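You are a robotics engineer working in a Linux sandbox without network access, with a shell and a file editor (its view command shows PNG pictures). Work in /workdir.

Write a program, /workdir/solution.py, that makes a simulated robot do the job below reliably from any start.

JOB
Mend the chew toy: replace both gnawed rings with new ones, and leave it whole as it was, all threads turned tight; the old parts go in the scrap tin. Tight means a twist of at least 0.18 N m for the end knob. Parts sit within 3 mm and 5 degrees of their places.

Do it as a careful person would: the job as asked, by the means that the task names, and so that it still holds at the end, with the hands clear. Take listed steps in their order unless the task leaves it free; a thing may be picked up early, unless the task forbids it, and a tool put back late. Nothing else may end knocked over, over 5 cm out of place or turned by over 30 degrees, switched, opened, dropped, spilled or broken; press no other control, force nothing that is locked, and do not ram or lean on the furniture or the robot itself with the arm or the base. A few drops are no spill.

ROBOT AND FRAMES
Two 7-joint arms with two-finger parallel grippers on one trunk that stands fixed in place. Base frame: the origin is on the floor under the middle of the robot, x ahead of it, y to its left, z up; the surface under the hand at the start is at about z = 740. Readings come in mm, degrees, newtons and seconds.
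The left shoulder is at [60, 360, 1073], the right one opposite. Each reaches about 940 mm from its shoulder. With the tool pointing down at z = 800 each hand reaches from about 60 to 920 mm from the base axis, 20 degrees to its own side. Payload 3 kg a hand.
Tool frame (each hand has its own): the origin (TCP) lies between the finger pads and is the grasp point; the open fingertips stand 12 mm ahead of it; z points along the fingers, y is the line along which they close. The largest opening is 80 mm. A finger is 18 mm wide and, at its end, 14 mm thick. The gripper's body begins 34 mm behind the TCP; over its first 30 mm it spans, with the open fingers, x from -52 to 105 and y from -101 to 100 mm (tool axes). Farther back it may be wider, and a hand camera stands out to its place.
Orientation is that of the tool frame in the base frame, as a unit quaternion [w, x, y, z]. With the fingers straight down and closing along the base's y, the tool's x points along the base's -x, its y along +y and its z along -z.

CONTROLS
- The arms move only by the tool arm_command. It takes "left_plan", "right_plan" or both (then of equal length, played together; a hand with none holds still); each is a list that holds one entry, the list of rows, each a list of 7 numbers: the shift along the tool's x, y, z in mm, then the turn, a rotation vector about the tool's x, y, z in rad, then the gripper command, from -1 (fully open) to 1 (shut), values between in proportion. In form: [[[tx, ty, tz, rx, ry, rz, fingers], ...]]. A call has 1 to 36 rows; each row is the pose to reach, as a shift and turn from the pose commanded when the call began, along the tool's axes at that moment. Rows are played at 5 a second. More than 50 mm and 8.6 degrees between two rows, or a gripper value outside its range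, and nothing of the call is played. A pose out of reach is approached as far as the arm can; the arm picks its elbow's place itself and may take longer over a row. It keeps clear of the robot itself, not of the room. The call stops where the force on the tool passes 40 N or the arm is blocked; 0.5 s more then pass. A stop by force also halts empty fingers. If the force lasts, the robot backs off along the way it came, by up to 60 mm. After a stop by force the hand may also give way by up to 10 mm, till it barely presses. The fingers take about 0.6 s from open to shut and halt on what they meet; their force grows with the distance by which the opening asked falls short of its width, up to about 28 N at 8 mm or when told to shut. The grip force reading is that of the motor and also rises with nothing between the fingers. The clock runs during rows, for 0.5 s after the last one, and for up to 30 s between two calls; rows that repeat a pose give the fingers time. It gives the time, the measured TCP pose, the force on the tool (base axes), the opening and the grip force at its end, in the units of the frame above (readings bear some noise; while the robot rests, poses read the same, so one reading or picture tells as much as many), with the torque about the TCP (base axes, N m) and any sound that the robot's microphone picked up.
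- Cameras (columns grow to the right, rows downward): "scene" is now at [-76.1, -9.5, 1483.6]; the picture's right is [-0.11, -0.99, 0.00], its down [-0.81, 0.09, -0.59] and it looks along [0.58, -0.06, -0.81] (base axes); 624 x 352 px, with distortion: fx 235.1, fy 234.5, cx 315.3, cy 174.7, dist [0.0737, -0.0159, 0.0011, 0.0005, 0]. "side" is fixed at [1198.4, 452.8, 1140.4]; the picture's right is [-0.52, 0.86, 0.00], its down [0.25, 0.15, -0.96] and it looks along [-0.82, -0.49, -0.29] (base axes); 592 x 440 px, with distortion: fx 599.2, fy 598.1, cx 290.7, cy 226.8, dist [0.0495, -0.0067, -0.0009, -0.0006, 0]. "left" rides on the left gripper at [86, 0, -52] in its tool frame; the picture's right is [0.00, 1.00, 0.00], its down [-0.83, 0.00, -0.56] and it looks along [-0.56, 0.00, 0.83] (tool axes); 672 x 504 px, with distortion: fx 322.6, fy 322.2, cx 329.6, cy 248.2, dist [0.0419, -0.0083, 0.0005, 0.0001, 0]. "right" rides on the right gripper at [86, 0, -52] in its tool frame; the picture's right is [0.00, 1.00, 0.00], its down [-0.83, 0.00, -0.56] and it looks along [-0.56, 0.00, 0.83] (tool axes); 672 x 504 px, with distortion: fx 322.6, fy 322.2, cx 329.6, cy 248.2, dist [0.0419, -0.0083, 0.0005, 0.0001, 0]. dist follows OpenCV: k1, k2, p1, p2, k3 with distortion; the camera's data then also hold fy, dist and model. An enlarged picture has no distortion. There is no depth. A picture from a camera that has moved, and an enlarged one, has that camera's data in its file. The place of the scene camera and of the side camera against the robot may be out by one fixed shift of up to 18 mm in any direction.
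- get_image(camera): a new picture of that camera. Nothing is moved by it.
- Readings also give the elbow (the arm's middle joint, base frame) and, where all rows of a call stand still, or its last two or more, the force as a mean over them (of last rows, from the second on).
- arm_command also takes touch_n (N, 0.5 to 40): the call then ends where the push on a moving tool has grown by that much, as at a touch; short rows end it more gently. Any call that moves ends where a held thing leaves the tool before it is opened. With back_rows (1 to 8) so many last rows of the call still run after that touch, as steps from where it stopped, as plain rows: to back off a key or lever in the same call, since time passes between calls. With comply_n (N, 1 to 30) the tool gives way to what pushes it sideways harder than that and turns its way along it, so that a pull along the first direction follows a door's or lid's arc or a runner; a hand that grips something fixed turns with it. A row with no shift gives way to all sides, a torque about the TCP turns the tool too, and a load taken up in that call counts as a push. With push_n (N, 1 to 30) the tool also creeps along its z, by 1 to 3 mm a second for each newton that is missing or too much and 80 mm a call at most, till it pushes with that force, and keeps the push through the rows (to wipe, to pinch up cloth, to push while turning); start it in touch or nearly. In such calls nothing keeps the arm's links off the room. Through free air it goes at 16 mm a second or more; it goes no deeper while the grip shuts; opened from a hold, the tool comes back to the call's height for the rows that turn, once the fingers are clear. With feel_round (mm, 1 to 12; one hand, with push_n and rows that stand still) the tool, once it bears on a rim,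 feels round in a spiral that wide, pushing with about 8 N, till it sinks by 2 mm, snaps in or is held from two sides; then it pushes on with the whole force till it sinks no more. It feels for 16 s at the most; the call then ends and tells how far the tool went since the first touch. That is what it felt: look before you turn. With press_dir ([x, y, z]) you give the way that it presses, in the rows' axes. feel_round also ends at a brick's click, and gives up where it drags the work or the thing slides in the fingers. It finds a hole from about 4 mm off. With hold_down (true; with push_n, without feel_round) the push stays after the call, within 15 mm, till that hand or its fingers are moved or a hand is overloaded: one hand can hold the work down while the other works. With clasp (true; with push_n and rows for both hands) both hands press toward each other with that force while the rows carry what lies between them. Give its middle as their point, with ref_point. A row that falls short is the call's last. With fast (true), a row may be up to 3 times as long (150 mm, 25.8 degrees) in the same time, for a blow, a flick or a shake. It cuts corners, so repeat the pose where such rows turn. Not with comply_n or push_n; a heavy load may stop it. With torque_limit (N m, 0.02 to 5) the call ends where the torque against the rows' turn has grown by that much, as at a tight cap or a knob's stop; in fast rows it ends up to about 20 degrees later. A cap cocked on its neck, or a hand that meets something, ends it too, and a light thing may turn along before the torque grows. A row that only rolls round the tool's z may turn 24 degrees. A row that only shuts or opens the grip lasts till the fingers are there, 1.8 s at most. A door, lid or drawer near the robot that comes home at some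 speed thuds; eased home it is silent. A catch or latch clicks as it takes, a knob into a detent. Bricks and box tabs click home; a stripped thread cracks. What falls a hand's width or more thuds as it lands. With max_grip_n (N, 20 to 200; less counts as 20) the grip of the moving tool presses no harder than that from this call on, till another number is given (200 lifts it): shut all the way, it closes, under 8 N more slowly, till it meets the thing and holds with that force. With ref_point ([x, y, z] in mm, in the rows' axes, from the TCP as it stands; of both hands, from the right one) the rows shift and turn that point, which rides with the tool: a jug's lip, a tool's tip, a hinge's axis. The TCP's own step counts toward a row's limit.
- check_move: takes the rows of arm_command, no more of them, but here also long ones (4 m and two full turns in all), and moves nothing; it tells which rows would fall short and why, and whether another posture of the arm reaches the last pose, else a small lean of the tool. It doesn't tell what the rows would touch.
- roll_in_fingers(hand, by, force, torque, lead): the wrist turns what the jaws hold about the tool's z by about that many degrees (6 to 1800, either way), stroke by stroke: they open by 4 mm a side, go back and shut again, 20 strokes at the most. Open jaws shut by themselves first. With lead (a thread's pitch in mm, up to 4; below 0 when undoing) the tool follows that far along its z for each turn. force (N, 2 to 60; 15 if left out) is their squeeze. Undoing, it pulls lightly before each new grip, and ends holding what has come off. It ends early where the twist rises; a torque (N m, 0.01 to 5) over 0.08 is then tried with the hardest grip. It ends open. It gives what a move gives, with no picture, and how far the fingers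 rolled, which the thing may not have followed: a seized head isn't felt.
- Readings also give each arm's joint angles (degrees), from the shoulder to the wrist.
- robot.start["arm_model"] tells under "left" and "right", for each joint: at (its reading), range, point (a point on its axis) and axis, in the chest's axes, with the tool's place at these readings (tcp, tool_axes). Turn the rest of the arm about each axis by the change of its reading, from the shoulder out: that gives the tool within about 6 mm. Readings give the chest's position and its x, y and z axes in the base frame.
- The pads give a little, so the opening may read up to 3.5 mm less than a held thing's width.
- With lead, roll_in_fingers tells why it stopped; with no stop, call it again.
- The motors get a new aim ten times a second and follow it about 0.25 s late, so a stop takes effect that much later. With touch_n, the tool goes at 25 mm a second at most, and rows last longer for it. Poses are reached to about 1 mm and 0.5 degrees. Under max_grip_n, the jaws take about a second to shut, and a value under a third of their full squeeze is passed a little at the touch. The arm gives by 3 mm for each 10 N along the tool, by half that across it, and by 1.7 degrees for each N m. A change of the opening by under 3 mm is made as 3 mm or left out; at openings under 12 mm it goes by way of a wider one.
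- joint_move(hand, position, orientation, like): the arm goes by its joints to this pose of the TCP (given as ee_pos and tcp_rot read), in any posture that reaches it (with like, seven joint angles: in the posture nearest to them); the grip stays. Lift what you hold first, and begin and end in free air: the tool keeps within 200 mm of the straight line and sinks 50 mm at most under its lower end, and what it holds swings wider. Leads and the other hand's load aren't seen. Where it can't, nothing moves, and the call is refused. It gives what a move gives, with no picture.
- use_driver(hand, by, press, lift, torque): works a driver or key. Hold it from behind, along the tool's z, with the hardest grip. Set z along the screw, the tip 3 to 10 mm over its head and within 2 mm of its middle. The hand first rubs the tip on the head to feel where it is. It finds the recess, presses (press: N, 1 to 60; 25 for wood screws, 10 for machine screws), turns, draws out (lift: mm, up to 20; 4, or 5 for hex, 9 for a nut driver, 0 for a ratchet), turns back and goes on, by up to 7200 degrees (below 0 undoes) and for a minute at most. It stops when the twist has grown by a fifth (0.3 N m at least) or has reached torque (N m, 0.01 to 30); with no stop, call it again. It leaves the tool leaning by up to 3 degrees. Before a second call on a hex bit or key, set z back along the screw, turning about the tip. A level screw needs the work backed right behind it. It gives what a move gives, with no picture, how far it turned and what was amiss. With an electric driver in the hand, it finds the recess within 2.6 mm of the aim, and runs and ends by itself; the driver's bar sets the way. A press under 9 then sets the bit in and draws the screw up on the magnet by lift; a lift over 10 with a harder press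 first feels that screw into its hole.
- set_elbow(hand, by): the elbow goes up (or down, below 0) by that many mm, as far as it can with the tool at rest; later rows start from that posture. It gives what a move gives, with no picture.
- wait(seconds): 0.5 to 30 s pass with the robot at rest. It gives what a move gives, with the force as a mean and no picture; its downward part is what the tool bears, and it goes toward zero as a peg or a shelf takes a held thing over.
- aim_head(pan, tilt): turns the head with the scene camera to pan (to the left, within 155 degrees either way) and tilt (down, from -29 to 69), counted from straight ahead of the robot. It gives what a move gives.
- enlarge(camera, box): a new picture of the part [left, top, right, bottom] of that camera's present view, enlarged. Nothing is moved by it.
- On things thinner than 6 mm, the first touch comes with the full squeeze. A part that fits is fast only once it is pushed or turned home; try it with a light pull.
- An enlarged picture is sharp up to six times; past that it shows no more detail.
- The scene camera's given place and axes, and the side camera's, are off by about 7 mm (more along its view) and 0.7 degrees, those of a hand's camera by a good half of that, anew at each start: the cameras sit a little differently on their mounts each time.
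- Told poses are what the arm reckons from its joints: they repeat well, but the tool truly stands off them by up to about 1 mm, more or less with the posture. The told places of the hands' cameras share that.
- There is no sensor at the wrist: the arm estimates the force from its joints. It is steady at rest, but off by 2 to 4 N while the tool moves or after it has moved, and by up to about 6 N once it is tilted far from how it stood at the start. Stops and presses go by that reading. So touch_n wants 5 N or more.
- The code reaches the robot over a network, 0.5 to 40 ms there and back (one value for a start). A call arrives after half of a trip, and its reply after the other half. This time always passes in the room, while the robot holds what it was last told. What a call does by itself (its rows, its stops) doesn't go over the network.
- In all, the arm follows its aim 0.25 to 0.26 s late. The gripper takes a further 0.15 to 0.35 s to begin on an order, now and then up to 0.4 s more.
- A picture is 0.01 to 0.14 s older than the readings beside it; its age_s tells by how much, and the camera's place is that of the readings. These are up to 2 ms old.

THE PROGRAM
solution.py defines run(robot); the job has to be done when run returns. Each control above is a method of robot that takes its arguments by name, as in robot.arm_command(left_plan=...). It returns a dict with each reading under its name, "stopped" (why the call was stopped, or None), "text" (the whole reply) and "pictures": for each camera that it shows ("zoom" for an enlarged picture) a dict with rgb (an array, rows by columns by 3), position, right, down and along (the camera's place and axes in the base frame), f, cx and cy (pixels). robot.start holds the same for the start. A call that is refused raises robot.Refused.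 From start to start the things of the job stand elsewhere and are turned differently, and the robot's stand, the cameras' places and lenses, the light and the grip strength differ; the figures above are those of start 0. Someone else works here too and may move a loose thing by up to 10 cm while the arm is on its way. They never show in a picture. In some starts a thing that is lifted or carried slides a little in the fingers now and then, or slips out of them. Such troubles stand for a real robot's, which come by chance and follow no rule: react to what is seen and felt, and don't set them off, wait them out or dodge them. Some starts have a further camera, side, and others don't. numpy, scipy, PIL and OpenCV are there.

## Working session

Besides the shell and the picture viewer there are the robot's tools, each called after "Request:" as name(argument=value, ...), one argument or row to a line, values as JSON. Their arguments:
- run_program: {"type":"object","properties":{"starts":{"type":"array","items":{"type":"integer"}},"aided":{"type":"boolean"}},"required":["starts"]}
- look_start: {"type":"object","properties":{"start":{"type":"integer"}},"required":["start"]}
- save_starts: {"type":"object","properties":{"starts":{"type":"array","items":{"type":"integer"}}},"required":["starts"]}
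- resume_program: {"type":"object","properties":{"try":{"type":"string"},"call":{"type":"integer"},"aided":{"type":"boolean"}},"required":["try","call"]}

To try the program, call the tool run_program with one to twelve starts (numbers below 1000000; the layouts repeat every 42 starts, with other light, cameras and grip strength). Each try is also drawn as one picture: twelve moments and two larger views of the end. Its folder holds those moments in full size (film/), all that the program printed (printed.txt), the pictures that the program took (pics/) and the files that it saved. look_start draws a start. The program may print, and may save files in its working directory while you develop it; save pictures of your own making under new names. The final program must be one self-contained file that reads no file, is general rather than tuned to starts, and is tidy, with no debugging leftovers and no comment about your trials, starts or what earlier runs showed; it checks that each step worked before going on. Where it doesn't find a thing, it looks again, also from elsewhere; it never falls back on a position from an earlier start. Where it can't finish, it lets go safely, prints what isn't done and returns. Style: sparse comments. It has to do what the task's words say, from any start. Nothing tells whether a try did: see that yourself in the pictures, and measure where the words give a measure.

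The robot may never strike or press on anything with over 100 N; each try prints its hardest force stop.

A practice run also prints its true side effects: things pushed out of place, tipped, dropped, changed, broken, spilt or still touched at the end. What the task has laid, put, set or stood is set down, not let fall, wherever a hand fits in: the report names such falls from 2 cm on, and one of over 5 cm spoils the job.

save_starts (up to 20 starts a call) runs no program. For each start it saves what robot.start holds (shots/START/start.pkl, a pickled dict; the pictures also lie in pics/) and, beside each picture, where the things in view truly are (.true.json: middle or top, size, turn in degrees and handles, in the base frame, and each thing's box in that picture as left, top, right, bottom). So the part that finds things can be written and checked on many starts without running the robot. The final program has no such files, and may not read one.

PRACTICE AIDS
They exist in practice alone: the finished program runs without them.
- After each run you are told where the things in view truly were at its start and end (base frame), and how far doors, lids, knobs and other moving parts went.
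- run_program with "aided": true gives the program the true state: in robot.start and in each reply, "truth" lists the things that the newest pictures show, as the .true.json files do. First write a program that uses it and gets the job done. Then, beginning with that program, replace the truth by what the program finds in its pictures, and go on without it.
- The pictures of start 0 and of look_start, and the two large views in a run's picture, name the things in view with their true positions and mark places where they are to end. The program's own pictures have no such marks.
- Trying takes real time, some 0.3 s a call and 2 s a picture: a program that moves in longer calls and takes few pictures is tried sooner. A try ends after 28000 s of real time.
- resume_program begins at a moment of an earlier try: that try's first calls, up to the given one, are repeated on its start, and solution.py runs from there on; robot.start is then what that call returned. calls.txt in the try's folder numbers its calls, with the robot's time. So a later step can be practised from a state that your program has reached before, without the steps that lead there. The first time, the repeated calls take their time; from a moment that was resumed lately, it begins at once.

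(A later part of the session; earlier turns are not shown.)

```bash
cd /workdir && cat mk.sh && wc -l src/* ex/* && cat src/a_kin.py
```

```text
#!/bin/bash
cd /workdir; cat src/*.py "$@" > solution.py; python3 -c "import ast;ast.parse(open('solution.py').read())"
  198 src/a_kin.py
  327 src/b_move.py
   73 src/c_view.py
  311 src/f_job.py
   64 ex/aided.py
   51 ex/dbg.py
   13 ex/e1.py
   15 ex/e10.py
   10 ex/e11.py
   21 ex/e12.py
   14 ex/e2.py
   14 ex/e3.py
   20 ex/e4.py
   11 ex/e5.py
   19 ex/e6.py
   22 ex/e7.py
   17 ex/e8.py
   26 ex/e9.py
   54 ex/lib.py
    3 ex/peek.py
   33 ex/t_routes.py
 1316 total
"""Mend the chew toy: swap its two gnawed rings for new ones and screw the end knob tight."""
import itertools
from collections import namedtuple
from functools import partial

import cv2
import numpy as np
from scipy import ndimage
from scipy.optimize import least_squares
from scipy.spatial.transform import Rotation

HANDS = ('left', 'right')
UP = np.array([0.0, 0.0, 1.0])
TABLE_GUESS = 740.0
SIDE_LIMIT = 800.0

LEAFLET_WIDTH = 420.0
LEAFLET_SLOPE = np.array([0.0, -153.0, 265.0])  # from the sheet's lower edge to its upper one
TIN_SIZE = np.array([100.0, 140.0, 22.0])
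TIN_FLOOR = 4.0

Kind = namedtuple('Kind', 'radius height squeeze')  # squeeze: the opening asked for to hold it
KINDS = {'knob': Kind(28.5, 30.0, 0.0), 'nub': Kind(27.0, 14.0, 49.0), 'spacer': Kind(27.0, 14.0, 49.0),
         'gnawed': Kind(23.0, 14.0, 42.0), 'treat': Kind(23.0, 14.0, 42.0)}
BASE_HEIGHT, RING_HEIGHT, AXLE_HEIGHT, TOY_HEIGHT = 30.0, 14.0, 114.0, 130.0
PITCH, THREAD_LENGTH = 1.5, 10.0

RING_TILT = 48.0  # lets the gripper's body pass beside the axle
RING_IN_HAND = np.array([3.0, 0.0, -16.2])  # from the TCP to the ring's underside: ahead, aside, up
KNOB_GRIP = 17.0  # the TCP's height over the knob's underside
STROKE = 270.0
TIGHT = 0.45  # N m as read; the reading may be off by 0.1
PAD_FACE, PAD_HEEL = (8.8, 10.2), (9.2, -6.8)


# ---------------------------------------------------------------- geometry

def kind_of(name):
    return KINDS[name.split()[0]]


def norm(v):
    return np.linalg.norm(v, axis=-1)


def unit(v):
    return v / norm(v)[..., None]


def wrap(angle, period=360.0):
    return (angle + period / 2) % period - period / 2


def bearing(v):
    return np.degrees(np.arctan2(v[..., 1], v[..., 0]))


def toward(angle):
    a = np.radians(angle)
    return np.stack([np.cos(a), np.sin(a), np.zeros_like(a)], -1)


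def at(xy, z):
    return np.array([xy[0], xy[1], z], float)


def spin(axis, angle):
    """Rotation matrices about one axis, for any array of angles in degrees."""
    a = np.radians(np.asarray(angle, float))[..., None, None]
    k = np.array([[0, -axis[2], axis[1]], [axis[2], 0, -axis[0]], [-axis[1], axis[0], 0]])
    return np.eye(3) + np.sin(a) * k + (1 - np.cos(a)) * (k @ k)


def tool_axes(heading, tilt):
    """Fingers leaning by tilt toward the heading, jaws level, the camera on the heading's side."""
    return spin(UP, heading) @ spin([0, 1, 0], -tilt) @ np.diag([1.0, -1.0, -1.0])


def apply(rot, v):
    return (rot @ v[..., None])[..., 0]


def angle_about(axis, u, v):
    return np.degrees(np.arctan2(np.cross(u, v) @ axis, (u * v).sum(-1) - (u @ axis) * (v @ axis)))


def two_angles(outer, inner, u, v, branch):
    """Angles about two crossing axes that take u to v; NaN where there are none."""
    c, side = outer @ inner, np.cross(outer, inner)
    a = (v @ outer - c * (u @ inner)) / (1 - c * c)
    b = (u @ inner - c * (v @ outer)) / (1 - c * c)
    g = np.sqrt(((v * v).sum(-1) - a * a - b * b - 2 * a * b * c) / (side @ side))
    mid = a[..., None] * outer + b[..., None] * inner + branch * g[..., None] * side
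    return angle_about(outer, mid, v), angle_about(inner, u, mid)


# ---------------------------------------------------------------- arm model

class Arm:
    """Kinematics of one arm in the base frame, and balls that cover its links."""

    def __init__(self, model, chest, chest_axes):
        frame = np.array(chest_axes).T
        self.zero = np.array(model['at'])
        self.low, self.high = np.array(model['range']).T
        self.point = np.array(model['point']) @ frame.T + chest
        self.axis = unit(np.array(model['axis']) @ frame.T)
        self.tcp = frame @ model['tcp'] + chest
        self.rot = Rotation.from_matrix(frame @ np.array(model['tool_axes']).T).as_matrix()
        self.shoulder = self.point[1]
        balls = self.link_balls() + [(6, self.tcp + self.rot @ c, r) for c, r in self.hand_balls()]
        self.link, self.centre, self.radius = (np.array(column) for column in zip(*balls))

    def link_balls(self):
        shoulder, upper, elbow, wrist = self.point[1:5]
        pin, fore, knuckle = self.axis[3], self.axis[4], self.axis[5]
        fore = fore * np.sign(fore @ (wrist - elbow))
        balls = [(1, shoulder + k * self.axis[1], 62) for k in (-70, 0, 70)]
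        balls += [(2, shoulder + k * (upper - shoulder), 63) for k in (0.35, 0.55, 0.75)]
        balls += [(2, elbow + k * pin, 58) for k in (-58, 0, 58)]
        balls += [(3, wrist - k * fore, 60) for k in (320, 270, 220)]
        balls += [(4, wrist - k * fore + s * knuckle, r)
                  for k, s, r in ((180, 45, 48), (130, 78, 36), (90, 86, 36), (50, 90, 38), (0, 82, 52), (0, 35, 52))]
        return balls + [(5, wrist - 5 * knuckle, 52)]

    @staticmethod
    def hand_balls():
        balls = [((0, 0, z), 49) for z in (-245, -205, -170, -140)]
        balls += [((x, 62, -120), 28) for x in (-12, 12)] + [((0, -80, -105), 24)]
        balls += [((0, y, -78), 30) for y in range(-75, 76, 30)]
        balls += [((0, y, -54), 24) for y in range(-80, 81, 20)]
        balls += [((-38, y, z), 17) for y in (-8, 8) for z in (-54, -72)]
        return balls + [((58, 0, -78), 12), ((90, 0, -60), 22)]

    def chain(self, q):
        q = np.atleast_2d(q)
        rot, shift = np.broadcast_to(np.eye(3), (len(q), 3, 3)), np.zeros((len(q), 3))
        rots, shifts = [], []
        for j in range(7):
            step = spin(self.axis[j], q[:, j] - self.zero[j])
            shift = shift + apply(rot, self.point[j] - step @ self.point[j])
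            rot = rot @ step
            rots.append(rot)
            shifts.append(shift)
        return np.stack(rots, 1), np.stack(shifts, 1)

    def forward(self, q):
        """TCP places, tool axes and ball centres for an array of postures."""
        rots, shifts = self.chain(q)
        balls = np.concatenate([(rots[:, j] @ self.centre[self.link == j].T).transpose(0, 2, 1) + shifts[:, j, None]
                                for j in range(1, 7)], 1)
        return rots[:, 6] @ self.tcp + shifts[:, 6], rots[:, 6] @ self.rot, balls

    def follow(self, q, pos, rot):
        """The postures that straight tool moves to these poses lead to, and which of them get there."""
        for _ in range(7):
            rots, shifts = self.chain(q)
            tcp = rots[:, 6] @ self.tcp + shifts[:, 6]
            turn = Rotation.from_matrix(rot @ (rots[:, 6] @ self.rot).transpose(0, 2, 1)).as_rotvec()
            miss = np.concatenate([(pos - tcp) / 1000, turn], 1)
            axes = apply(rots, self.axis)
            jac = np.concatenate([np.cross(axes, tcp[:, None] - apply(rots, self.point) - shifts) / 1000, axes], 2)
            step = np.degrees(jac @ np.linalg.solve(jac.transpose(0, 2, 1) @ jac + 1e-5 * np.eye(6), miss[..., None]))
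            size = np.abs(step).max(1)
            q = q + step[..., 0] * np.minimum(1, 15 / (size + 1e-9))
            if size.max() < 0.01:
                break
        return q, np.abs(miss).max(1) < 0.002

    def joint_room(self, q):
        return np.minimum(q - self.low, self.high - q).min(-1)

    def postures(self, pos, rot):
        """The distinct postures that reach a pose, found for a sweep of the last joint."""
        last = np.arange(self.low[6] + 2, self.high[6] - 2, 0.7)
        axis, shoulder, elbow, wrist = self.axis, self.shoulder, self.point[3], self.point[4]
        whole = rot @ self.rot.T
        back = whole @ spin(axis[6], self.zero[6] - last)
        reach = pos + whole @ (self.point[6] - self.tcp) + back @ (wrist - self.point[6]) - shoulder
        a, b = wrist - elbow, shoulder - elbow
        now = angle_about(axis[3], a, b)
        found = []
        with np.errstate(invalid='ignore'):
            inner = np.degrees(np.arccos((a @ a + b @ b - norm(reach) ** 2) / (2 * norm(a) * norm(b))))
            t4 = now - np.sign(now) * inner
            seen = spin(axis[3], -t4) @ b - a
            for branch in (1, -1):
                t5, t6 = two_angles(axis[4], axis[5], -apply(back.transpose(0, 2, 1), reach), seen, branch)
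                ok = np.isfinite(t5)
                rest = back[ok] @ spin(axis[5], -t6[ok]) @ spin(axis[4], -t5[ok]) @ spin(axis[3], -t4[ok])
                for other in (1, -1):
                    t1, t2 = two_angles(axis[0], axis[1], axis[2], rest @ axis[2], other)
                    t3 = angle_about(axis[2], axis[3], spin(axis[1], -t2) @ spin(axis[0], -t1) @ rest @ axis[3])
                    found.append(np.stack([t1, t2, t3, t4[ok], t5[ok], t6[ok], last[ok] - self.zero[6]], 1))
        middle = (self.low + self.high) / 2
        q = middle + wrap(np.concatenate(found) + self.zero - middle)
        q = q[self.joint_room(q) > 2]
        return q[np.unique(np.round(q[:, [0, 2, 4]] / 14), axis=0, return_index=True)[1]]
```

```bash
cd /workdir && cat src/b_move.py
```

```text
# ---------------------------------------------------------------- obstacles

class Unfinished(Exception):
    """A step could not be done."""


class Lost(Unfinished):
    """A part is not where it was thought to be."""


class Blocked(Unfinished):
    """A move met something."""


Leg = namedtuple('Leg', 'paths skip extra', defaults=((), 0.0))  # tool paths to choose from, and their own costs
Plan = namedtuple('Plan', 'cost index path postures')


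class Room:
    """What the arms have to keep clear of."""

    def __init__(self):
        self.table = TABLE_GUESS
        self.leaflet = None
        self.tin = None
        self.posts = {}
        self.bare = np.zeros((0, 2))

    def place(self, name, xy, height=None):
        kind = kind_of('knob' if name == 'toy' else name)
        self.posts[name] = np.array(xy[:2], float), kind.radius, height or kind.height

    def parking(self, name):
        """Some free spots on the bare table, and how awkward each is."""
        spots = np.column_stack([self.bare, np.full(len(self.bare), self.table)])
        gap = self.gap(spots, (name,))
        cost = (norm(self.bare - self.posts['toy'][0]) / 60 + 8 * np.clip(1 - gap / 85, 0, None)
                + 8 * np.clip(1 - self.leaflet_gap(spots) / 130, 0, None) + np.where(gap < 45, np.inf, 0))
        chosen, costs = [], []
        while len(chosen) < 7 and np.isfinite(cost).any():
            chosen.append(self.bare[cost.argmin()])
            costs.append(cost.min())
            cost[norm(self.bare - chosen[-1]) < 60] = np.inf
        return chosen, costs

    def leaflet_gap(self, p):
        foot, yaw = self.leaflet
        d = (p - at(foot, self.table)) @ spin(UP, yaw)
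        beyond = np.maximum(np.abs(d[..., 0]) - LEAFLET_WIDTH / 2, 0)
        top = LEAFLET_SLOPE[1:]
        gaps = []
        for low in (np.zeros(2), np.array([top[0], 0])):
            k = np.clip((d[..., 1:] - low) @ (top - low) / norm(top - low) ** 2, 0, 1)
            gaps.append(norm(d[..., 1:] - low - k[..., None] * (top - low)))
        return np.hypot(beyond, np.minimum(*gaps))

    def tin_gap(self, p):
        d = (p - at(self.tin[0], self.table)) @ spin(UP, self.tin[1])
        return norm(np.maximum(np.abs(d) - TIN_SIZE * [0.5, 0.5, 1], 0))

    def gap(self, p, skip=()):
        """Distance of points from the nearest thing that stands on the table."""
        if self.leaflet is None:
            return np.maximum(p[..., 2] - self.table - LEAFLET_SLOPE[2], 200 - p[..., 0])
        gaps = [self.leaflet_gap(p)]
        if self.tin is not None and 'tin' not in skip:
            gaps.append(self.tin_gap(p))
        for name, (xy, radius, height) in self.posts.items():
            if name not in skip:
                gaps.append(np.hypot(np.maximum(norm(p[..., :2] - xy) - radius, 0),
                                     np.maximum(p[..., 2] - self.table - height, 0)))
        return np.min(gaps, 0)


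# ---------------------------------------------------------------- one hand

class Hand:
    """Plans and runs the moves of one arm."""

    def __init__(self, link, room, name):
        start = link.robot.start
        self.link, self.room, self.name = link, room, name
        self.arm = Arm(start['arm_model'][name], np.array(start['chest position']), start['chest axes'])
        self.other = None
        self.opening = self.width
        self.load = []
        self.aim = self.pose
        self.rest = self.joints
        self.lens = np.zeros(6)

    def reading(self, key):
        return np.array(self.link.state[f'{self.name}_{key}'], float)

    @property
    def pose(self):
        return self.reading('ee_pos'), Rotation.from_quat(np.roll(self.reading('tcp_rot'), -1)).as_matrix()

    @property
    def joints(self):
        return self.reading('joint angles')

    @property
    def width(self):
        return float(self.reading('gripper_width'))

    @property
    def resting(self):
        return np.abs(self.joints - self.rest).max() < 8

    @property
    def holding(self):
        return self.width > 30 and self.reading('gripper_force') > 1.0

    def balls(self, q):
        """Centres and radii of the balls round the arm, then those round the fingers and their load."""
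        pos, rot, body = self.arm.forward(q)
        half = self.opening / 2
        tips = [((0, side * (half + y), z), 11) for side in (1, -1) for y, z in ((7, 4), (14, -14), (20, -28))]
        centres, radii = (np.array(column, float) for column in zip(*tips, *self.load))
        return (body, self.arm.radius), (pos[:, None] + centres @ rot.transpose(0, 2, 1), radii)

    def clearance(self, q, skip=(), other=None):
        """Room round each posture. What is skipped may be neared by the gripper, not by the arm."""
        (body, radius), (tips, tip_radius) = self.balls(q)
        hand = self.arm.link == 6
        height = body[..., 2] - radius - self.room.table
        gaps = [self.room.gap(body[:, ~hand]) - radius[~hand],
                self.room.gap(body[:, hand], skip) - radius[hand] + 10,
                self.room.gap(tips, skip) - tip_radius + 10,
                height[:, ~hand] + 10,
                np.hypot(body[..., 0] + 90, body[..., 1]) - radius - 90,
                SIDE_LIMIT - np.abs(body[..., 1]) - radius]
        if 'table' not in skip:
            gaps += [height[:, hand] + 10, tips[..., 2] - tip_radius - self.room.table + 10]
        theirs = self.other.arm.forward(self.other.joints if other is None else other)[2][0]
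        square = (body ** 2).sum(-1)[..., None] + (theirs ** 2).sum(-1) - 2 * body @ theirs.T
        apart = np.sqrt(np.maximum(square, 0)) - self.other.arm.radius
        if 'hands' in skip:
            apart[:, np.outer(hand, hand)] = np.inf
        return np.concatenate(gaps + [apart.min(-1) - radius - 10], 1).min(1)

    def strain(self, q, skip=(), other=None):
        """How near postures come to a collision, a joint's end or the full stretch; 100 and more is too near."""
        gap, room = self.clearance(q, skip, other), self.arm.joint_room(q)
        cost = (12 * np.clip(1 - gap / 70, 0, None) ** 3 + 6 * np.clip(1 - room / 25, 0, None) ** 2
                + 6 * np.clip((60 - q[:, 3]) / 25, 0, None) ** 2
                + (np.abs(q[:, [0, 1, 2, 4]]) / [110, 130, 110, 130]) ** 2 @ np.ones(4))
        return cost + 100 * ((gap < 2) | (room < 3) | (q[:, 3] < 34))

    def plan(self, leg, other=None):
        """The easiest of a leg's paths, or None."""
        paths, skip, extra = leg
        starts = [self.arm.postures(*path[0]) for path in paths]
        which = np.repeat(np.arange(len(paths)), [len(s) for s in starts])
        if not len(which):
            return None
        trail, worst = np.concatenate(starts)[:, None], np.zeros(len(which))
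        for poses in zip(*paths):
            pos, rot = (np.array(column)[which] for column in zip(*poses))
            q, reached = self.arm.follow(trail[:, -1], pos, rot)
            worst = np.maximum(worst, self.strain(q, skip, other))
            keep = reached & (worst < 100)
            if not keep.any():
                return None
            trail, worst, which = np.concatenate([trail, q[:, None]], 1)[keep], worst[keep], which[keep]
        cost = worst + norm(trail[:, 1] - self.joints) / 90 + np.broadcast_to(extra, len(paths))[which]
        best = cost.argmin()
        return Plan(cost[best], which[best], paths[which[best]], trail[best, 1:])

    def route(self, goal):
        """Postures that lead clear of everything to the goal. The margin tapers off toward a tight end."""
        start = self.joints
        raised = np.linspace(start, goal, 4)
        pos, rot, _ = self.arm.forward(raised)
        given = self.clearance(raised[::3]) - 4

        def free(a, b, margin):
            q = np.linspace(a, b, int(np.abs(b - a).max() / 2) + 2)
            away = norm(self.arm.forward(q)[0][:, None] - pos[::3])
            return (self.clearance(q) >= np.minimum(margin, (given + margin * away / 400).min(1))).all()

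        inward = unit((self.arm.shoulder - pos) * [1, 1, 0])
        vias = [raised.mean(0)]
        for rise in (30, 70, 120, 190, 280):
            raised, _ = self.arm.follow(raised, pos + rise * (UP + 0.15 * inward), rot)
            vias += list(raised[[0, 3, 1, 2]])
        for margin in (45, 32, 22):
            way = self.join(start, goal, vias, partial(free, margin=margin))
            if way:
                self.dbg = margin
                return way
        raise Unfinished(f'no clear way for the {self.name} arm')

    def join(self, start, goal, vias, free):
        """Grows ways from both ends, by the given postures and then by random ones, till they meet."""
        rng = np.random.default_rng(0)
        trees = [[[start]], [[goal]]]
        for count in range(400):
            tree = trees[count % 2]
            via = vias[count] if count < len(vias) else tree[rng.integers(len(tree))][-1] + rng.normal(0, 14, 7)
            via = np.clip(via, self.arm.low + 5, self.arm.high - 5)
            if self.strain(via[None])[0] > 25:
                continue
            met = []
            for tree in trees:
                for way in [tree[0]] + sorted(tree[1:], key=lambda way: norm(way[-1] - via))[:2]:
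                    if free(way[-1], via):
                        tree.append(way + [via])
                        met.append(way)
                        break
            if len(met) == 2:
                rest, way = met[0][1:] + [via] + met[1][::-1], [start]
                while rest:
                    skip = next((k for k in range(len(rest) - 1, 0, -1) if free(way[-1], rest[k])), 0)
                    way, rest = way + [rest[skip]], rest[skip + 1:]
                return way[1:]
        return None

    def travel(self, goal):
        """Goes to a posture in short joint moves, so that the arm stays on the checked way."""
        for _ in range(3):
            try:
                for via in self.route(goal):
                    steps = int(np.abs(via - self.joints).max() / 50) + 1
                    for q in np.linspace(self.joints, via, steps + 1)[1:]:
                        self.joint_move(q)
                return
            except (self.link.robot.Refused, Blocked):
                self.move(self.pose[0] + 25 * UP)
        raise Unfinished(f'the {self.name} arm could not get through')

    def retire(self):
        if not self.resting:
            self.travel(self.rest)

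    def joint_move(self, q):
        pos, rot, _ = self.arm.forward(q)
        quat = np.roll(Rotation.from_matrix(rot[0]).as_quat(), 1)
        reply = self.link.call('joint_move', hand=self.name, position=pos[0].tolist(),
                               orientation=quat.tolist(), like=q.tolist())
        self.aim = self.pose if reply['stopped'] else (pos[0], rot[0])
        self.check_load()
        if reply['stopped']:
            raise Blocked(reply['stopped'])

    def check_load(self):
        if self.load and not self.holding:
            self.load = []
            raise Lost('it left the fingers')

    def play(self, poses, **options):
        """Plays tool poses as rows and returns why the call stopped, if it did."""
        for first in range(0, len(poses), 36):
            origin, axes = self.aim
            chunk = poses[first:first + 36]
            rows = [[*((pos - origin) @ axes).tolist(), *Rotation.from_matrix(axes.T @ rot).as_rotvec().tolist(),
                     float(np.clip(1 - self.opening / 40, -1, 1))] for pos, rot in chunk]
            reply = self.link.call('arm_command', **{f'{self.name}_plan': [rows]}, **options)
            stopped = reply['stopped'] or ('out of reach' if 'out of reach' in reply['text'] else None)
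            self.aim = self.pose if stopped else chunk[-1]
            self.check_load()
            if stopped:
                return stopped
        return None

    def move(self, pos, rot=None, step=25.0, turn=7.0, **options):
        """A straight move of the tool, by so many mm and degrees a row."""
        origin, axes = self.aim
        twist = Rotation.from_matrix(axes.T @ (axes if rot is None else rot)).as_rotvec()
        count = int(max(norm(pos - origin) / step, np.degrees(norm(twist)) / turn)) + 1
        return self.play([(origin + k * (pos - origin), axes @ Rotation.from_rotvec(k * twist).as_matrix())
                          for k in np.arange(1, count + 1) / count], **options)

    def settle(self, pos, rot, step=25.0):
        """A straight move, then a correction for what the readings say is missing."""
        stopped = self.move(pos, rot, step)
        for _ in range(2):
            miss = pos - self.pose[0]
            if stopped or norm(miss) < 0.5:
                break
            stopped = self.move(self.aim[0] + np.clip(0.8 * miss, -2, 2))
        return stopped

    def rise(self, height):
        self.move(self.aim[0] + height * UP, step=12)

    def twist(self, angle, pitch=0.0, turn=22.0, **options):
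        """Turns the upright tool about its own axis, anticlockwise from above, following a thread."""
        pos, rot = self.aim
        count = int(abs(angle) / turn) + 1
        return self.play([(pos + pitch * a / 360 * UP, rot @ spin(UP, -a))
                          for a in angle * np.arange(1, count + 1) / count], **options)

    def press(self, force):
        """Bears down on the spot with about that force; gives how far the aim was shifted for it."""
        origin, spot, idle = self.aim[0], self.pose[0], self.reading('contact_force')[2]
        for _ in range(7):
            missing = force - abs(self.reading('contact_force')[2] - idle)
            drift = (spot - self.pose[0])[:2]
            if missing < 2.5 and norm(drift) < 0.6:
                break
            self.move(self.aim[0] + at(drift, -np.clip(0.35 * missing, 0, 4)))
        return self.aim[0] - origin

    def grip(self, opening):
        self.opening = opening
        self.play([self.aim] * 2)
        return self.width

    def release(self, slack):
        self.load = []
        self.grip(self.width + slack)


class Link:
    """The robot's calls and its newest readings."""

    def __init__(self, robot):
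        self.robot, self.state = robot, robot.start

    def call(self, control, **arguments):
        reply = getattr(self.robot, control)(**arguments)
        if 'clock' in reply:
            self.state = reply
        return reply
```

```bash
cd /workdir && cat src/c_view.py src/f_job.py
```

```text
# ---------------------------------------------------------------- pictures

class View:
    """A picture with its camera's place, corrected by a shift and a turn in the camera's own axes."""

    def __init__(self, picture, lens=np.zeros(6)):
        self.picture = picture
        self.rgb = np.asarray(picture['rgb'], np.float32)
        told = np.array([picture['right'], picture['down'], picture['along']], float).T
        self.position = np.array(picture['position'], float) + told @ lens[:3]
        self.axes = told @ Rotation.from_rotvec(lens[3:], degrees=True).as_matrix()
        self.focal = np.array([picture['f'], picture.get('fy', picture['f'])])
        self.middle = np.array([picture['cx'], picture['cy']])
        self.dist = np.array(picture.get('dist', np.zeros(5)), float)

    def project(self, points):
        local = (points - self.position) @ self.axes
        x, y = np.moveaxis(np.clip(local[..., :2] / np.maximum(local[..., 2:], 1e-3), -2, 2), -1, 0)
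        k1, k2, p1, p2, k3 = self.dist
        r2 = np.minimum(x * x + y * y, 4)
        gain = 1 + r2 * (k1 + r2 * (k2 + r2 * k3))
        bent = [x * gain + 2 * p1 * x * y + p2 * (r2 + 2 * x * x), y * gain + 2 * p2 * x * y + p1 * (r2 + 2 * y * y)]
        return np.stack(bent, -1) * self.focal + self.middle

    def sample(self, points, image=None):
        """The colours at points in space; NaN outside the picture."""
        image = self.rgb if image is None else image
        pixels = self.project(points).astype(np.float32)
        flat = pixels.reshape(-1, 2)
        padded = np.pad(flat, ((0, -len(flat) % 1024), (0, 0))).reshape(-1, 1024, 2)
        values = cv2.remap(image, padded, None, cv2.INTER_LINEAR, borderValue=(np.nan,) * 3)
        return values.reshape(-1, *image.shape[2:])[:len(flat)].reshape(pixels.shape[:-1] + image.shape[2:])


def pad_borders(width):
    """Points on the two borders between each dark pad and its white finger, in the tool's frame."""
    k = np.linspace(0, 1, 12)
    lines = [np.stack([np.full(12, PAD_FACE[0]), np.full(12, width / 2 + PAD_FACE[1]), -6 + 14 * k], 1),
             np.stack([-7 + 13 * k, np.full(12, width / 2 + PAD_HEEL[0]), np.full(12, PAD_HEEL[1])], 1)]
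    return np.array([line * [1, side, 1] for side in (1, -1) for line in lines])


def find_lens(picture, pose, width):
    """How a hand's camera truly sits, judged by where it shows the finger pads."""
    borders = pad_borders(width)
    outward = np.sign(borders[..., 1:2]) * pose[1][:, 1]
    points = pose[0] + borders @ pose[1].T
    view = View(picture)
    grey = cv2.GaussianBlur(view.rgb.min(2), (0, 0), 0.8)
    steps = np.arange(-13, 13.1)
    shifts = np.stack(np.meshgrid(steps, steps, 1.8 * steps), -1).reshape(-1, 3)
    moved = points - (shifts @ view.axes.T)[:, None, None]
    rise = view.sample(moved + 0.8 * outward, grey) - view.sample(moved - 0.8 * outward, grey)
    lens = np.append(shifts[np.log(np.fmax(rise, 10)).sum((1, 2)).argmax()], np.zeros(3))
    free = [0, 1, 2, 5]
    for reach in (2.5, 1.5):
        offsets = np.linspace(-reach, reach, 41)
        view = View(picture, lens)
        profile = view.sample(points[:, :, None] + offsets[:, None] * outward[:, :, None], grey)
        slope = np.maximum(np.gradient(profile, axis=-1), 0) ** 2 + 1e-6
        seen = view.project(points + (slope @ offsets / slope.sum(-1))[..., None] * outward)

        def misses(values):
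            lens[free] = values
            lines = View(picture, lens).project(points)
            across = unit(lines[:, -1:] - lines[:, :1])[..., ::-1] * [1, -1]
            return ((lines - seen) * across).sum(-1).ravel()

        fit = least_squares(misses, lens[free], loss='soft_l1')
        lens[free] = fit.x
    return lens, fit.fun


# ---------------------------------------------------------------- the job

def ring_pose(xy, z, heading, tilt=RING_TILT):
    """The tool pose that puts a held ring's underside at a place."""
    turn = spin(UP, heading) @ spin([0, 1, 0], RING_TILT - tilt)
    return at(xy, z) - turn @ RING_IN_HAND, tool_axes(heading, tilt)


class Job:
    def __init__(self, robot):
        self.link, self.room = Link(robot), Room()
        self.hands = [Hand(self.link, self.room, name) for name in HANDS]
        self.hands[0].other, self.hands[1].other = self.hands[::-1]
        self.eyes = Eyes(self.link, self.room, self.hands)
        self.stack = ['nub 1', 'gnawed 1', 'spacer', 'gnawed 2', 'nub 2']
        self.tin_ends = [-1, 1]

    @property
    def toy(self):
        return self.room.posts['toy'][0]

    def level(self, rings):
        return self.room.table + BASE_HEIGHT + rings * RING_HEIGHT

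    # ------------------------------------------------------------ legs of a journey

    def table_leg(self, name, spots=None, extra=0.0):
        """Ways down to a part on the table, or to spots where it might be put."""
        spots = [self.room.posts[name][0]] if spots is None else spots
        headings, table = np.arange(0, 360, 10 if len(spots) == 1 else 30), self.room.table
        if name == 'knob':
            paths = [[(at(xy, table + KNOB_GRIP + rise), tool_axes(heading, 0)) for rise in (50, 0)]
                     for xy in spots for heading in headings]
        else:
            paths = [[ring_pose(xy, table + rise, heading) for rise in (45, 0)] for xy in spots for heading in headings]
        return Leg(paths, (name, 'table'), np.repeat(np.broadcast_to(extra, len(spots)), len(headings)))

    def parking_leg(self, name):
        return self.table_leg(name, *self.room.parking(name))

    def axle_leg(self, rings):
        high = self.room.table + AXLE_HEIGHT + 12
        return Leg([[ring_pose(self.toy - 55 * toward(heading)[:2], high, heading), ring_pose(self.toy, high, heading),
                     ring_pose(self.toy, self.level(rings), heading)] for heading in range(0, 360, 10)], ('toy',))

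    def tin_leg(self):
        """Along the tin's length the fingers fit inside it; across, they let go from a little higher."""
        (middle, yaw), floor = self.room.tin, self.room.table + TIN_FLOOR
        paths, extra = [], []
        for end, heading in itertools.product(self.tin_ends, np.arange(0, 360, 15)):
            xy = middle + 29 * end * toward(yaw + 90)[:2]
            across = abs(wrap(heading - 90, 180)) > 30
            paths.append([ring_pose(xy, floor + rise, yaw + heading, 36) for rise in (60, 6 + 11 * across)])
            extra.append(15.0 * across)
        return Leg(paths, ('tin', 'table'), np.array(extra))

    def screw_leg(self, way):
        low = self.level(5) + KNOB_GRIP
        return Leg([[(at(self.toy, low + 45), tool_axes(heading, 0))]
                    + [(at(self.toy, low), tool_axes(heading + way * turn, 0)) for turn in np.linspace(0, STROKE, 7)]
                    for heading in range(0, 360, 12)], ('toy',))

    def choose(self, *legs):
        """The hand for which these legs are easiest, with the other one sent out of its way."""
        costs = []
        for rank, hand in enumerate(self.hands):
            cost = 2.0 * hand.resting + 3.0 * rank
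            for leg in legs:
                plan = hand.plan(leg, hand.other.rest) if np.isfinite(cost) else None
                cost += plan.cost if plan else np.inf
            costs.append(cost)
        if np.isinf(costs).all():
            return None
        hand = self.hands[np.argmin(costs)]
        hand.other.retire()
        return hand

    def approach(self, hand, make_leg, look):
        """Goes to the start of a leg and looks; gives the path, shifted to where the thing is seen."""
        for _ in range(4):
            plan = hand.plan(make_leg())
            if plan is None:
                raise Lost('it is out of reach')
            hand.travel(plan.postures[0])
            shift = look()
            if norm(shift) < 12:
                return [(pos + at(shift, 0), rot) for pos, rot in plan.path]
        raise Lost('it does not stay put')

    # ------------------------------------------------------------ taking and putting

    def close_on(self, hand, name):
        kind = kind_of(name)
        width = hand.grip(kind.squeeze)
        if not hand.holding or abs(width - 2 * kind.radius) > 4:
            hand.grip(2 * kind.radius + 18)
            hand.rise(45)
            raise Lost(f'the fingers missed the {name}')
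        hand.load = [((0, 0, 3), kind.radius)]

    def take_from_table(self, hand, name):
        hand.opening = 2 * kind_of(name).radius + 18
        above, down = self.approach(hand, lambda: self.table_leg(name), lambda: self.eyes.spot(hand, name))
        hand.move(*above)
        if hand.settle(*down, step=12):
            hand.rise(45)
            raise Lost(f'the fingers met something over the {name}')
        self.close_on(hand, name)
        del self.room.posts[name]
        hand.move(*above, step=12)

    def put_down(self, hand, name, leg, slack):
        plan = hand.plan(leg)
        if plan is None:
            raise Unfinished(f'no place within reach for the {name}')
        hand.travel(plan.postures[0])
        above, down = plan.path
        hand.move(down[0] + 9 * UP, down[1], step=14)
        hand.move(down[0] + 0.7 * UP, down[1], step=4)
        hand.release(slack)
        hand.move(*above, step=15)
        return plan

    def park(self, hand, name):
        pos, rot = self.put_down(hand, name, self.parking_leg(name), 14).path[1]
        self.room.place(name, pos[:2] + (name != 'knob') * RING_IN_HAND[0] * unit(rot[:2, 0]))

    def scrap(self, hand, name):
        leg = self.tin_leg()
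        plan = self.put_down(hand, name, leg, 8)
        self.tin_ends.pop(plan.index * len(self.tin_ends) // len(leg.paths))
        self.eyes.check_tin(hand)

    def take_from_axle(self, hand, name):
        hand.opening = 2 * kind_of(name).radius + 18
        aside, above, down = self.approach(hand, lambda: self.axle_leg(len(self.stack) - 1),
                                           lambda: self.eyes.spot_axle(hand, self.stack))
        hand.move(*above)
        if hand.settle(*down, step=12):
            hand.move(*above)
            raise Lost(f'the fingers met something over the {name}')
        self.close_on(hand, name)
        self.stack.pop()
        hand.move(hand.aim[0] + above[0] - down[0], step=6)
        hand.move(*aside, step=15)
        self.eyes.spot_axle(hand, self.stack)

    def thread(self, hand, name):
        """Slides the held ring down the axle."""
        aside, above, down = self.approach(hand, lambda: self.axle_leg(len(self.stack)),
                                           lambda: self.eyes.spot_axle(hand, self.stack))
        off = self.eyes.held_ring(hand, name)
        hand.settle(above[0] - off, above[1], step=15)
        self.eyes.held_ring(hand, name)
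        stopped = hand.move(hand.aim[0] + down[0] - above[0] + UP, step=5, touch_n=9)
        if stopped:
            raise Unfinished(f'the {name} does not go down the axle')
        hand.release(14)
        self.stack.append(name)
        hand.move(*above, step=15)
        hand.move(*aside)
        self.eyes.spot_axle(hand, self.stack)

    def bring(self, name, goal):
        """Takes a ring from where it is and puts it in the tin, on the axle or on the table."""
        on_axle = name in self.stack
        source = self.axle_leg(len(self.stack) - 1) if on_axle else self.table_leg(name)
        leg, put = {'tin': (self.tin_leg, self.scrap), 'table': (lambda: self.parking_leg(name), self.park),
                    'axle': (lambda: self.axle_leg(len(self.stack)), self.thread)}[goal]
        hand = self.choose(source, leg())
        if hand is None:
            raise Unfinished(f'the {name} is out of reach')
        (self.take_from_axle if on_axle else self.take_from_table)(hand, name)
        put(hand, name)

    # ------------------------------------------------------------ the knob

    def stroke(self, hand, angle, push, **options):
        """Turns the held knob while pressing the toy down, so that the table holds its base."""
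        bend = hand.press(push)
        hand.twist(np.sign(angle) * 4, PITCH)
        stopped = hand.twist(angle - np.sign(angle) * 4, PITCH, **options)
        hand.move(hand.aim[0] - bend, step=5)
        return stopped

    def unscrew(self):
        hand = self.choose(self.screw_leg(1), self.parking_leg('knob'))
        hand.opening = 76
        path = self.approach(hand, lambda: self.screw_leg(1), lambda: self.eyes.spot_knob(hand))
        pos, rot = path[1]
        hand.move(*path[0])
        for count in range(1, 16):
            risen = min((count - 1) * PITCH * STROKE / 360, THREAD_LENGTH)
            hand.settle(pos + risen * UP, rot, step=12)
            if count in (1, 2, 5, 9):
                self.eyes.spot_knob(hand)
            self.close_on(hand, 'knob')
            self.stroke(hand, STROKE, 18)
            if risen > 7.5:
                hand.move(hand.aim[0] + 6 * UP, step=3)
                if self.eyes.knob_is_free(hand):
                    break
                hand.move(hand.aim[0] - 6 * UP, step=3)
            hand.release(14)
            hand.twist(-STROKE)
        else:
            raise Unfinished('the knob does not come off')
        hand.rise(36)
        self.room.place('toy', self.toy, AXLE_HEIGHT)
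        self.park(hand, 'knob')

    def screw_on(self):
        hand = self.choose(self.table_leg('knob'), self.screw_leg(-1))
        self.take_from_table(hand, 'knob')
        path = self.approach(hand, lambda: self.screw_leg(-1), lambda: self.eyes.spot_axle(hand, self.stack))
        pos, rot = path[1]
        hand.settle(pos + 22 * UP, rot)
        self.eyes.spot_knob(hand)
        hand.move(hand.aim[0] - 12 * UP, step=3)
        for count in range(1, 10):
            angle = STROKE if count < 9 else 190
            self.stroke(hand, -angle, 18)
            hand.release(14)
            hand.twist(angle)
            hand.settle(pos + max(THREAD_LENGTH - count * PITCH * STROKE / 360, 0) * UP, rot)
            if count > 6:
                self.eyes.spot_knob(hand)
            if count < 9:
                self.close_on(hand, 'knob')
        self.room.place('toy', self.toy, TOY_HEIGHT)
        hand.rise(45)

    def make_tight(self):
        hand = next((hand for hand in self.hands[::-1] if hand.plan(self.screw_leg(-1), hand.other.rest)), None)
        hand.other.retire()
        hand.opening = 76
        path = self.approach(hand, lambda: self.screw_leg(-1), lambda: self.eyes.spot_knob(hand))
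        hand.move(*path[0])
        hand.twist(-STROKE / 2)
        self.eyes.spot_knob(hand)
        hand.settle(*path[4], step=12)
        self.close_on(hand, 'knob')
        if not self.tighten(hand):
            raise Unfinished('the knob is not tight')
        hand.rise(45)
        self.eyes.spot_knob(hand)
        hand.retire()

    def meeting(self, hand):
        """Where the hand is to hold the toy by its knob, and how the other hand gets at the base there."""
        pos, rot = hand.aim
        inward = unit((hand.other.arm.shoulder - pos) * [1, 1, 0])
        best = None
        for shift, lift in itertools.product((0, 70, 140, 210), (52, 70, 100)):
            extra = shift / 15 + lift / 4
            if best and best[0].cost < extra:
                continue
            site = pos + shift * inward + lift * UP
            held, reached = hand.arm.follow(hand.joints[None], site[None], rot[None])
            base = site - (TOY_HEIGHT - kind_of('knob').height + KNOB_GRIP - BASE_HEIGHT / 2) * UP
            if not reached[0] or hand.strain(held, ('toy',))[0] > 20 or self.room.gap(base, ('toy',)) < 45:
                continue
            paths = [[(base - back * toward(heading) + up * UP, tool_axes(heading, 88))
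                      for back, up in ((170, 35), (100, 10), (50, 0), (3, 0))] for heading in range(0, 360, 10)]
            plan = hand.other.plan(Leg(paths, ('toy', 'hands'), extra), held[0])
            if plan and (best is None or plan.cost < best[0].cost):
                best = plan, site
        if best is None:
            raise Unfinished('the second hand cannot get at the toy')
        return best

    def tighten(self, hand):
        """Lifts the toy by its knob into the other hand, twists, and stands it back; tells if it came tight."""
        helper, home = hand.other, hand.aim
        helper.opening = 80
        plan, site = self.meeting(hand)
        helper.travel(plan.postures[0])
        hand.move(at(home[0], site[2]), step=10)
        hand.move(site, step=15)
        hand.twist(wrap(bearing(plan.path[0][1][:, 2]) + 20 - bearing(home[1][:, 0]), 180))
        for pose in plan.path[1:-1]:
            helper.move(*pose)
        helper.settle(*plan.path[-1], step=10)
        tight = False
        if abs(helper.grip(0) - 2 * kind_of('knob').radius) < 3.5:
            idle = hand.reading('ft_torque')[2]
            for _ in range(50):
                hand.twist(-0.9, PITCH)
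                tight = hand.reading('ft_torque')[2] - max(idle, 0) > TIGHT
                if tight:
                    break
        helper.grip(80)
        for pose in plan.path[-2::-1]:
            helper.move(*pose)
        hand.move(at(home[0], site[2]), home[1], step=15)
        hand.move(home[0] + 8 * UP, step=10)
        hand.move(home[0] - UP, step=3)
        hand.release(18)
        helper.retire()
        return tight

    def steps(self):
        yield 'find the parts', self.eyes.survey
        yield 'unscrew the end knob', self.unscrew
        for name, goal in (('nub 2', 'table'), ('gnawed 2', 'tin'), ('spacer', 'table'), ('gnawed 1', 'tin'),
                           ('treat 1', 'axle'), ('spacer', 'axle'), ('treat 2', 'axle'), ('nub 2', 'axle')):
            yield f'move ring "{name}" to the {goal}', partial(self.bring, name, goal)
        yield 'screw the end knob on', self.screw_on
        yield 'tighten the end knob', self.make_tight
```

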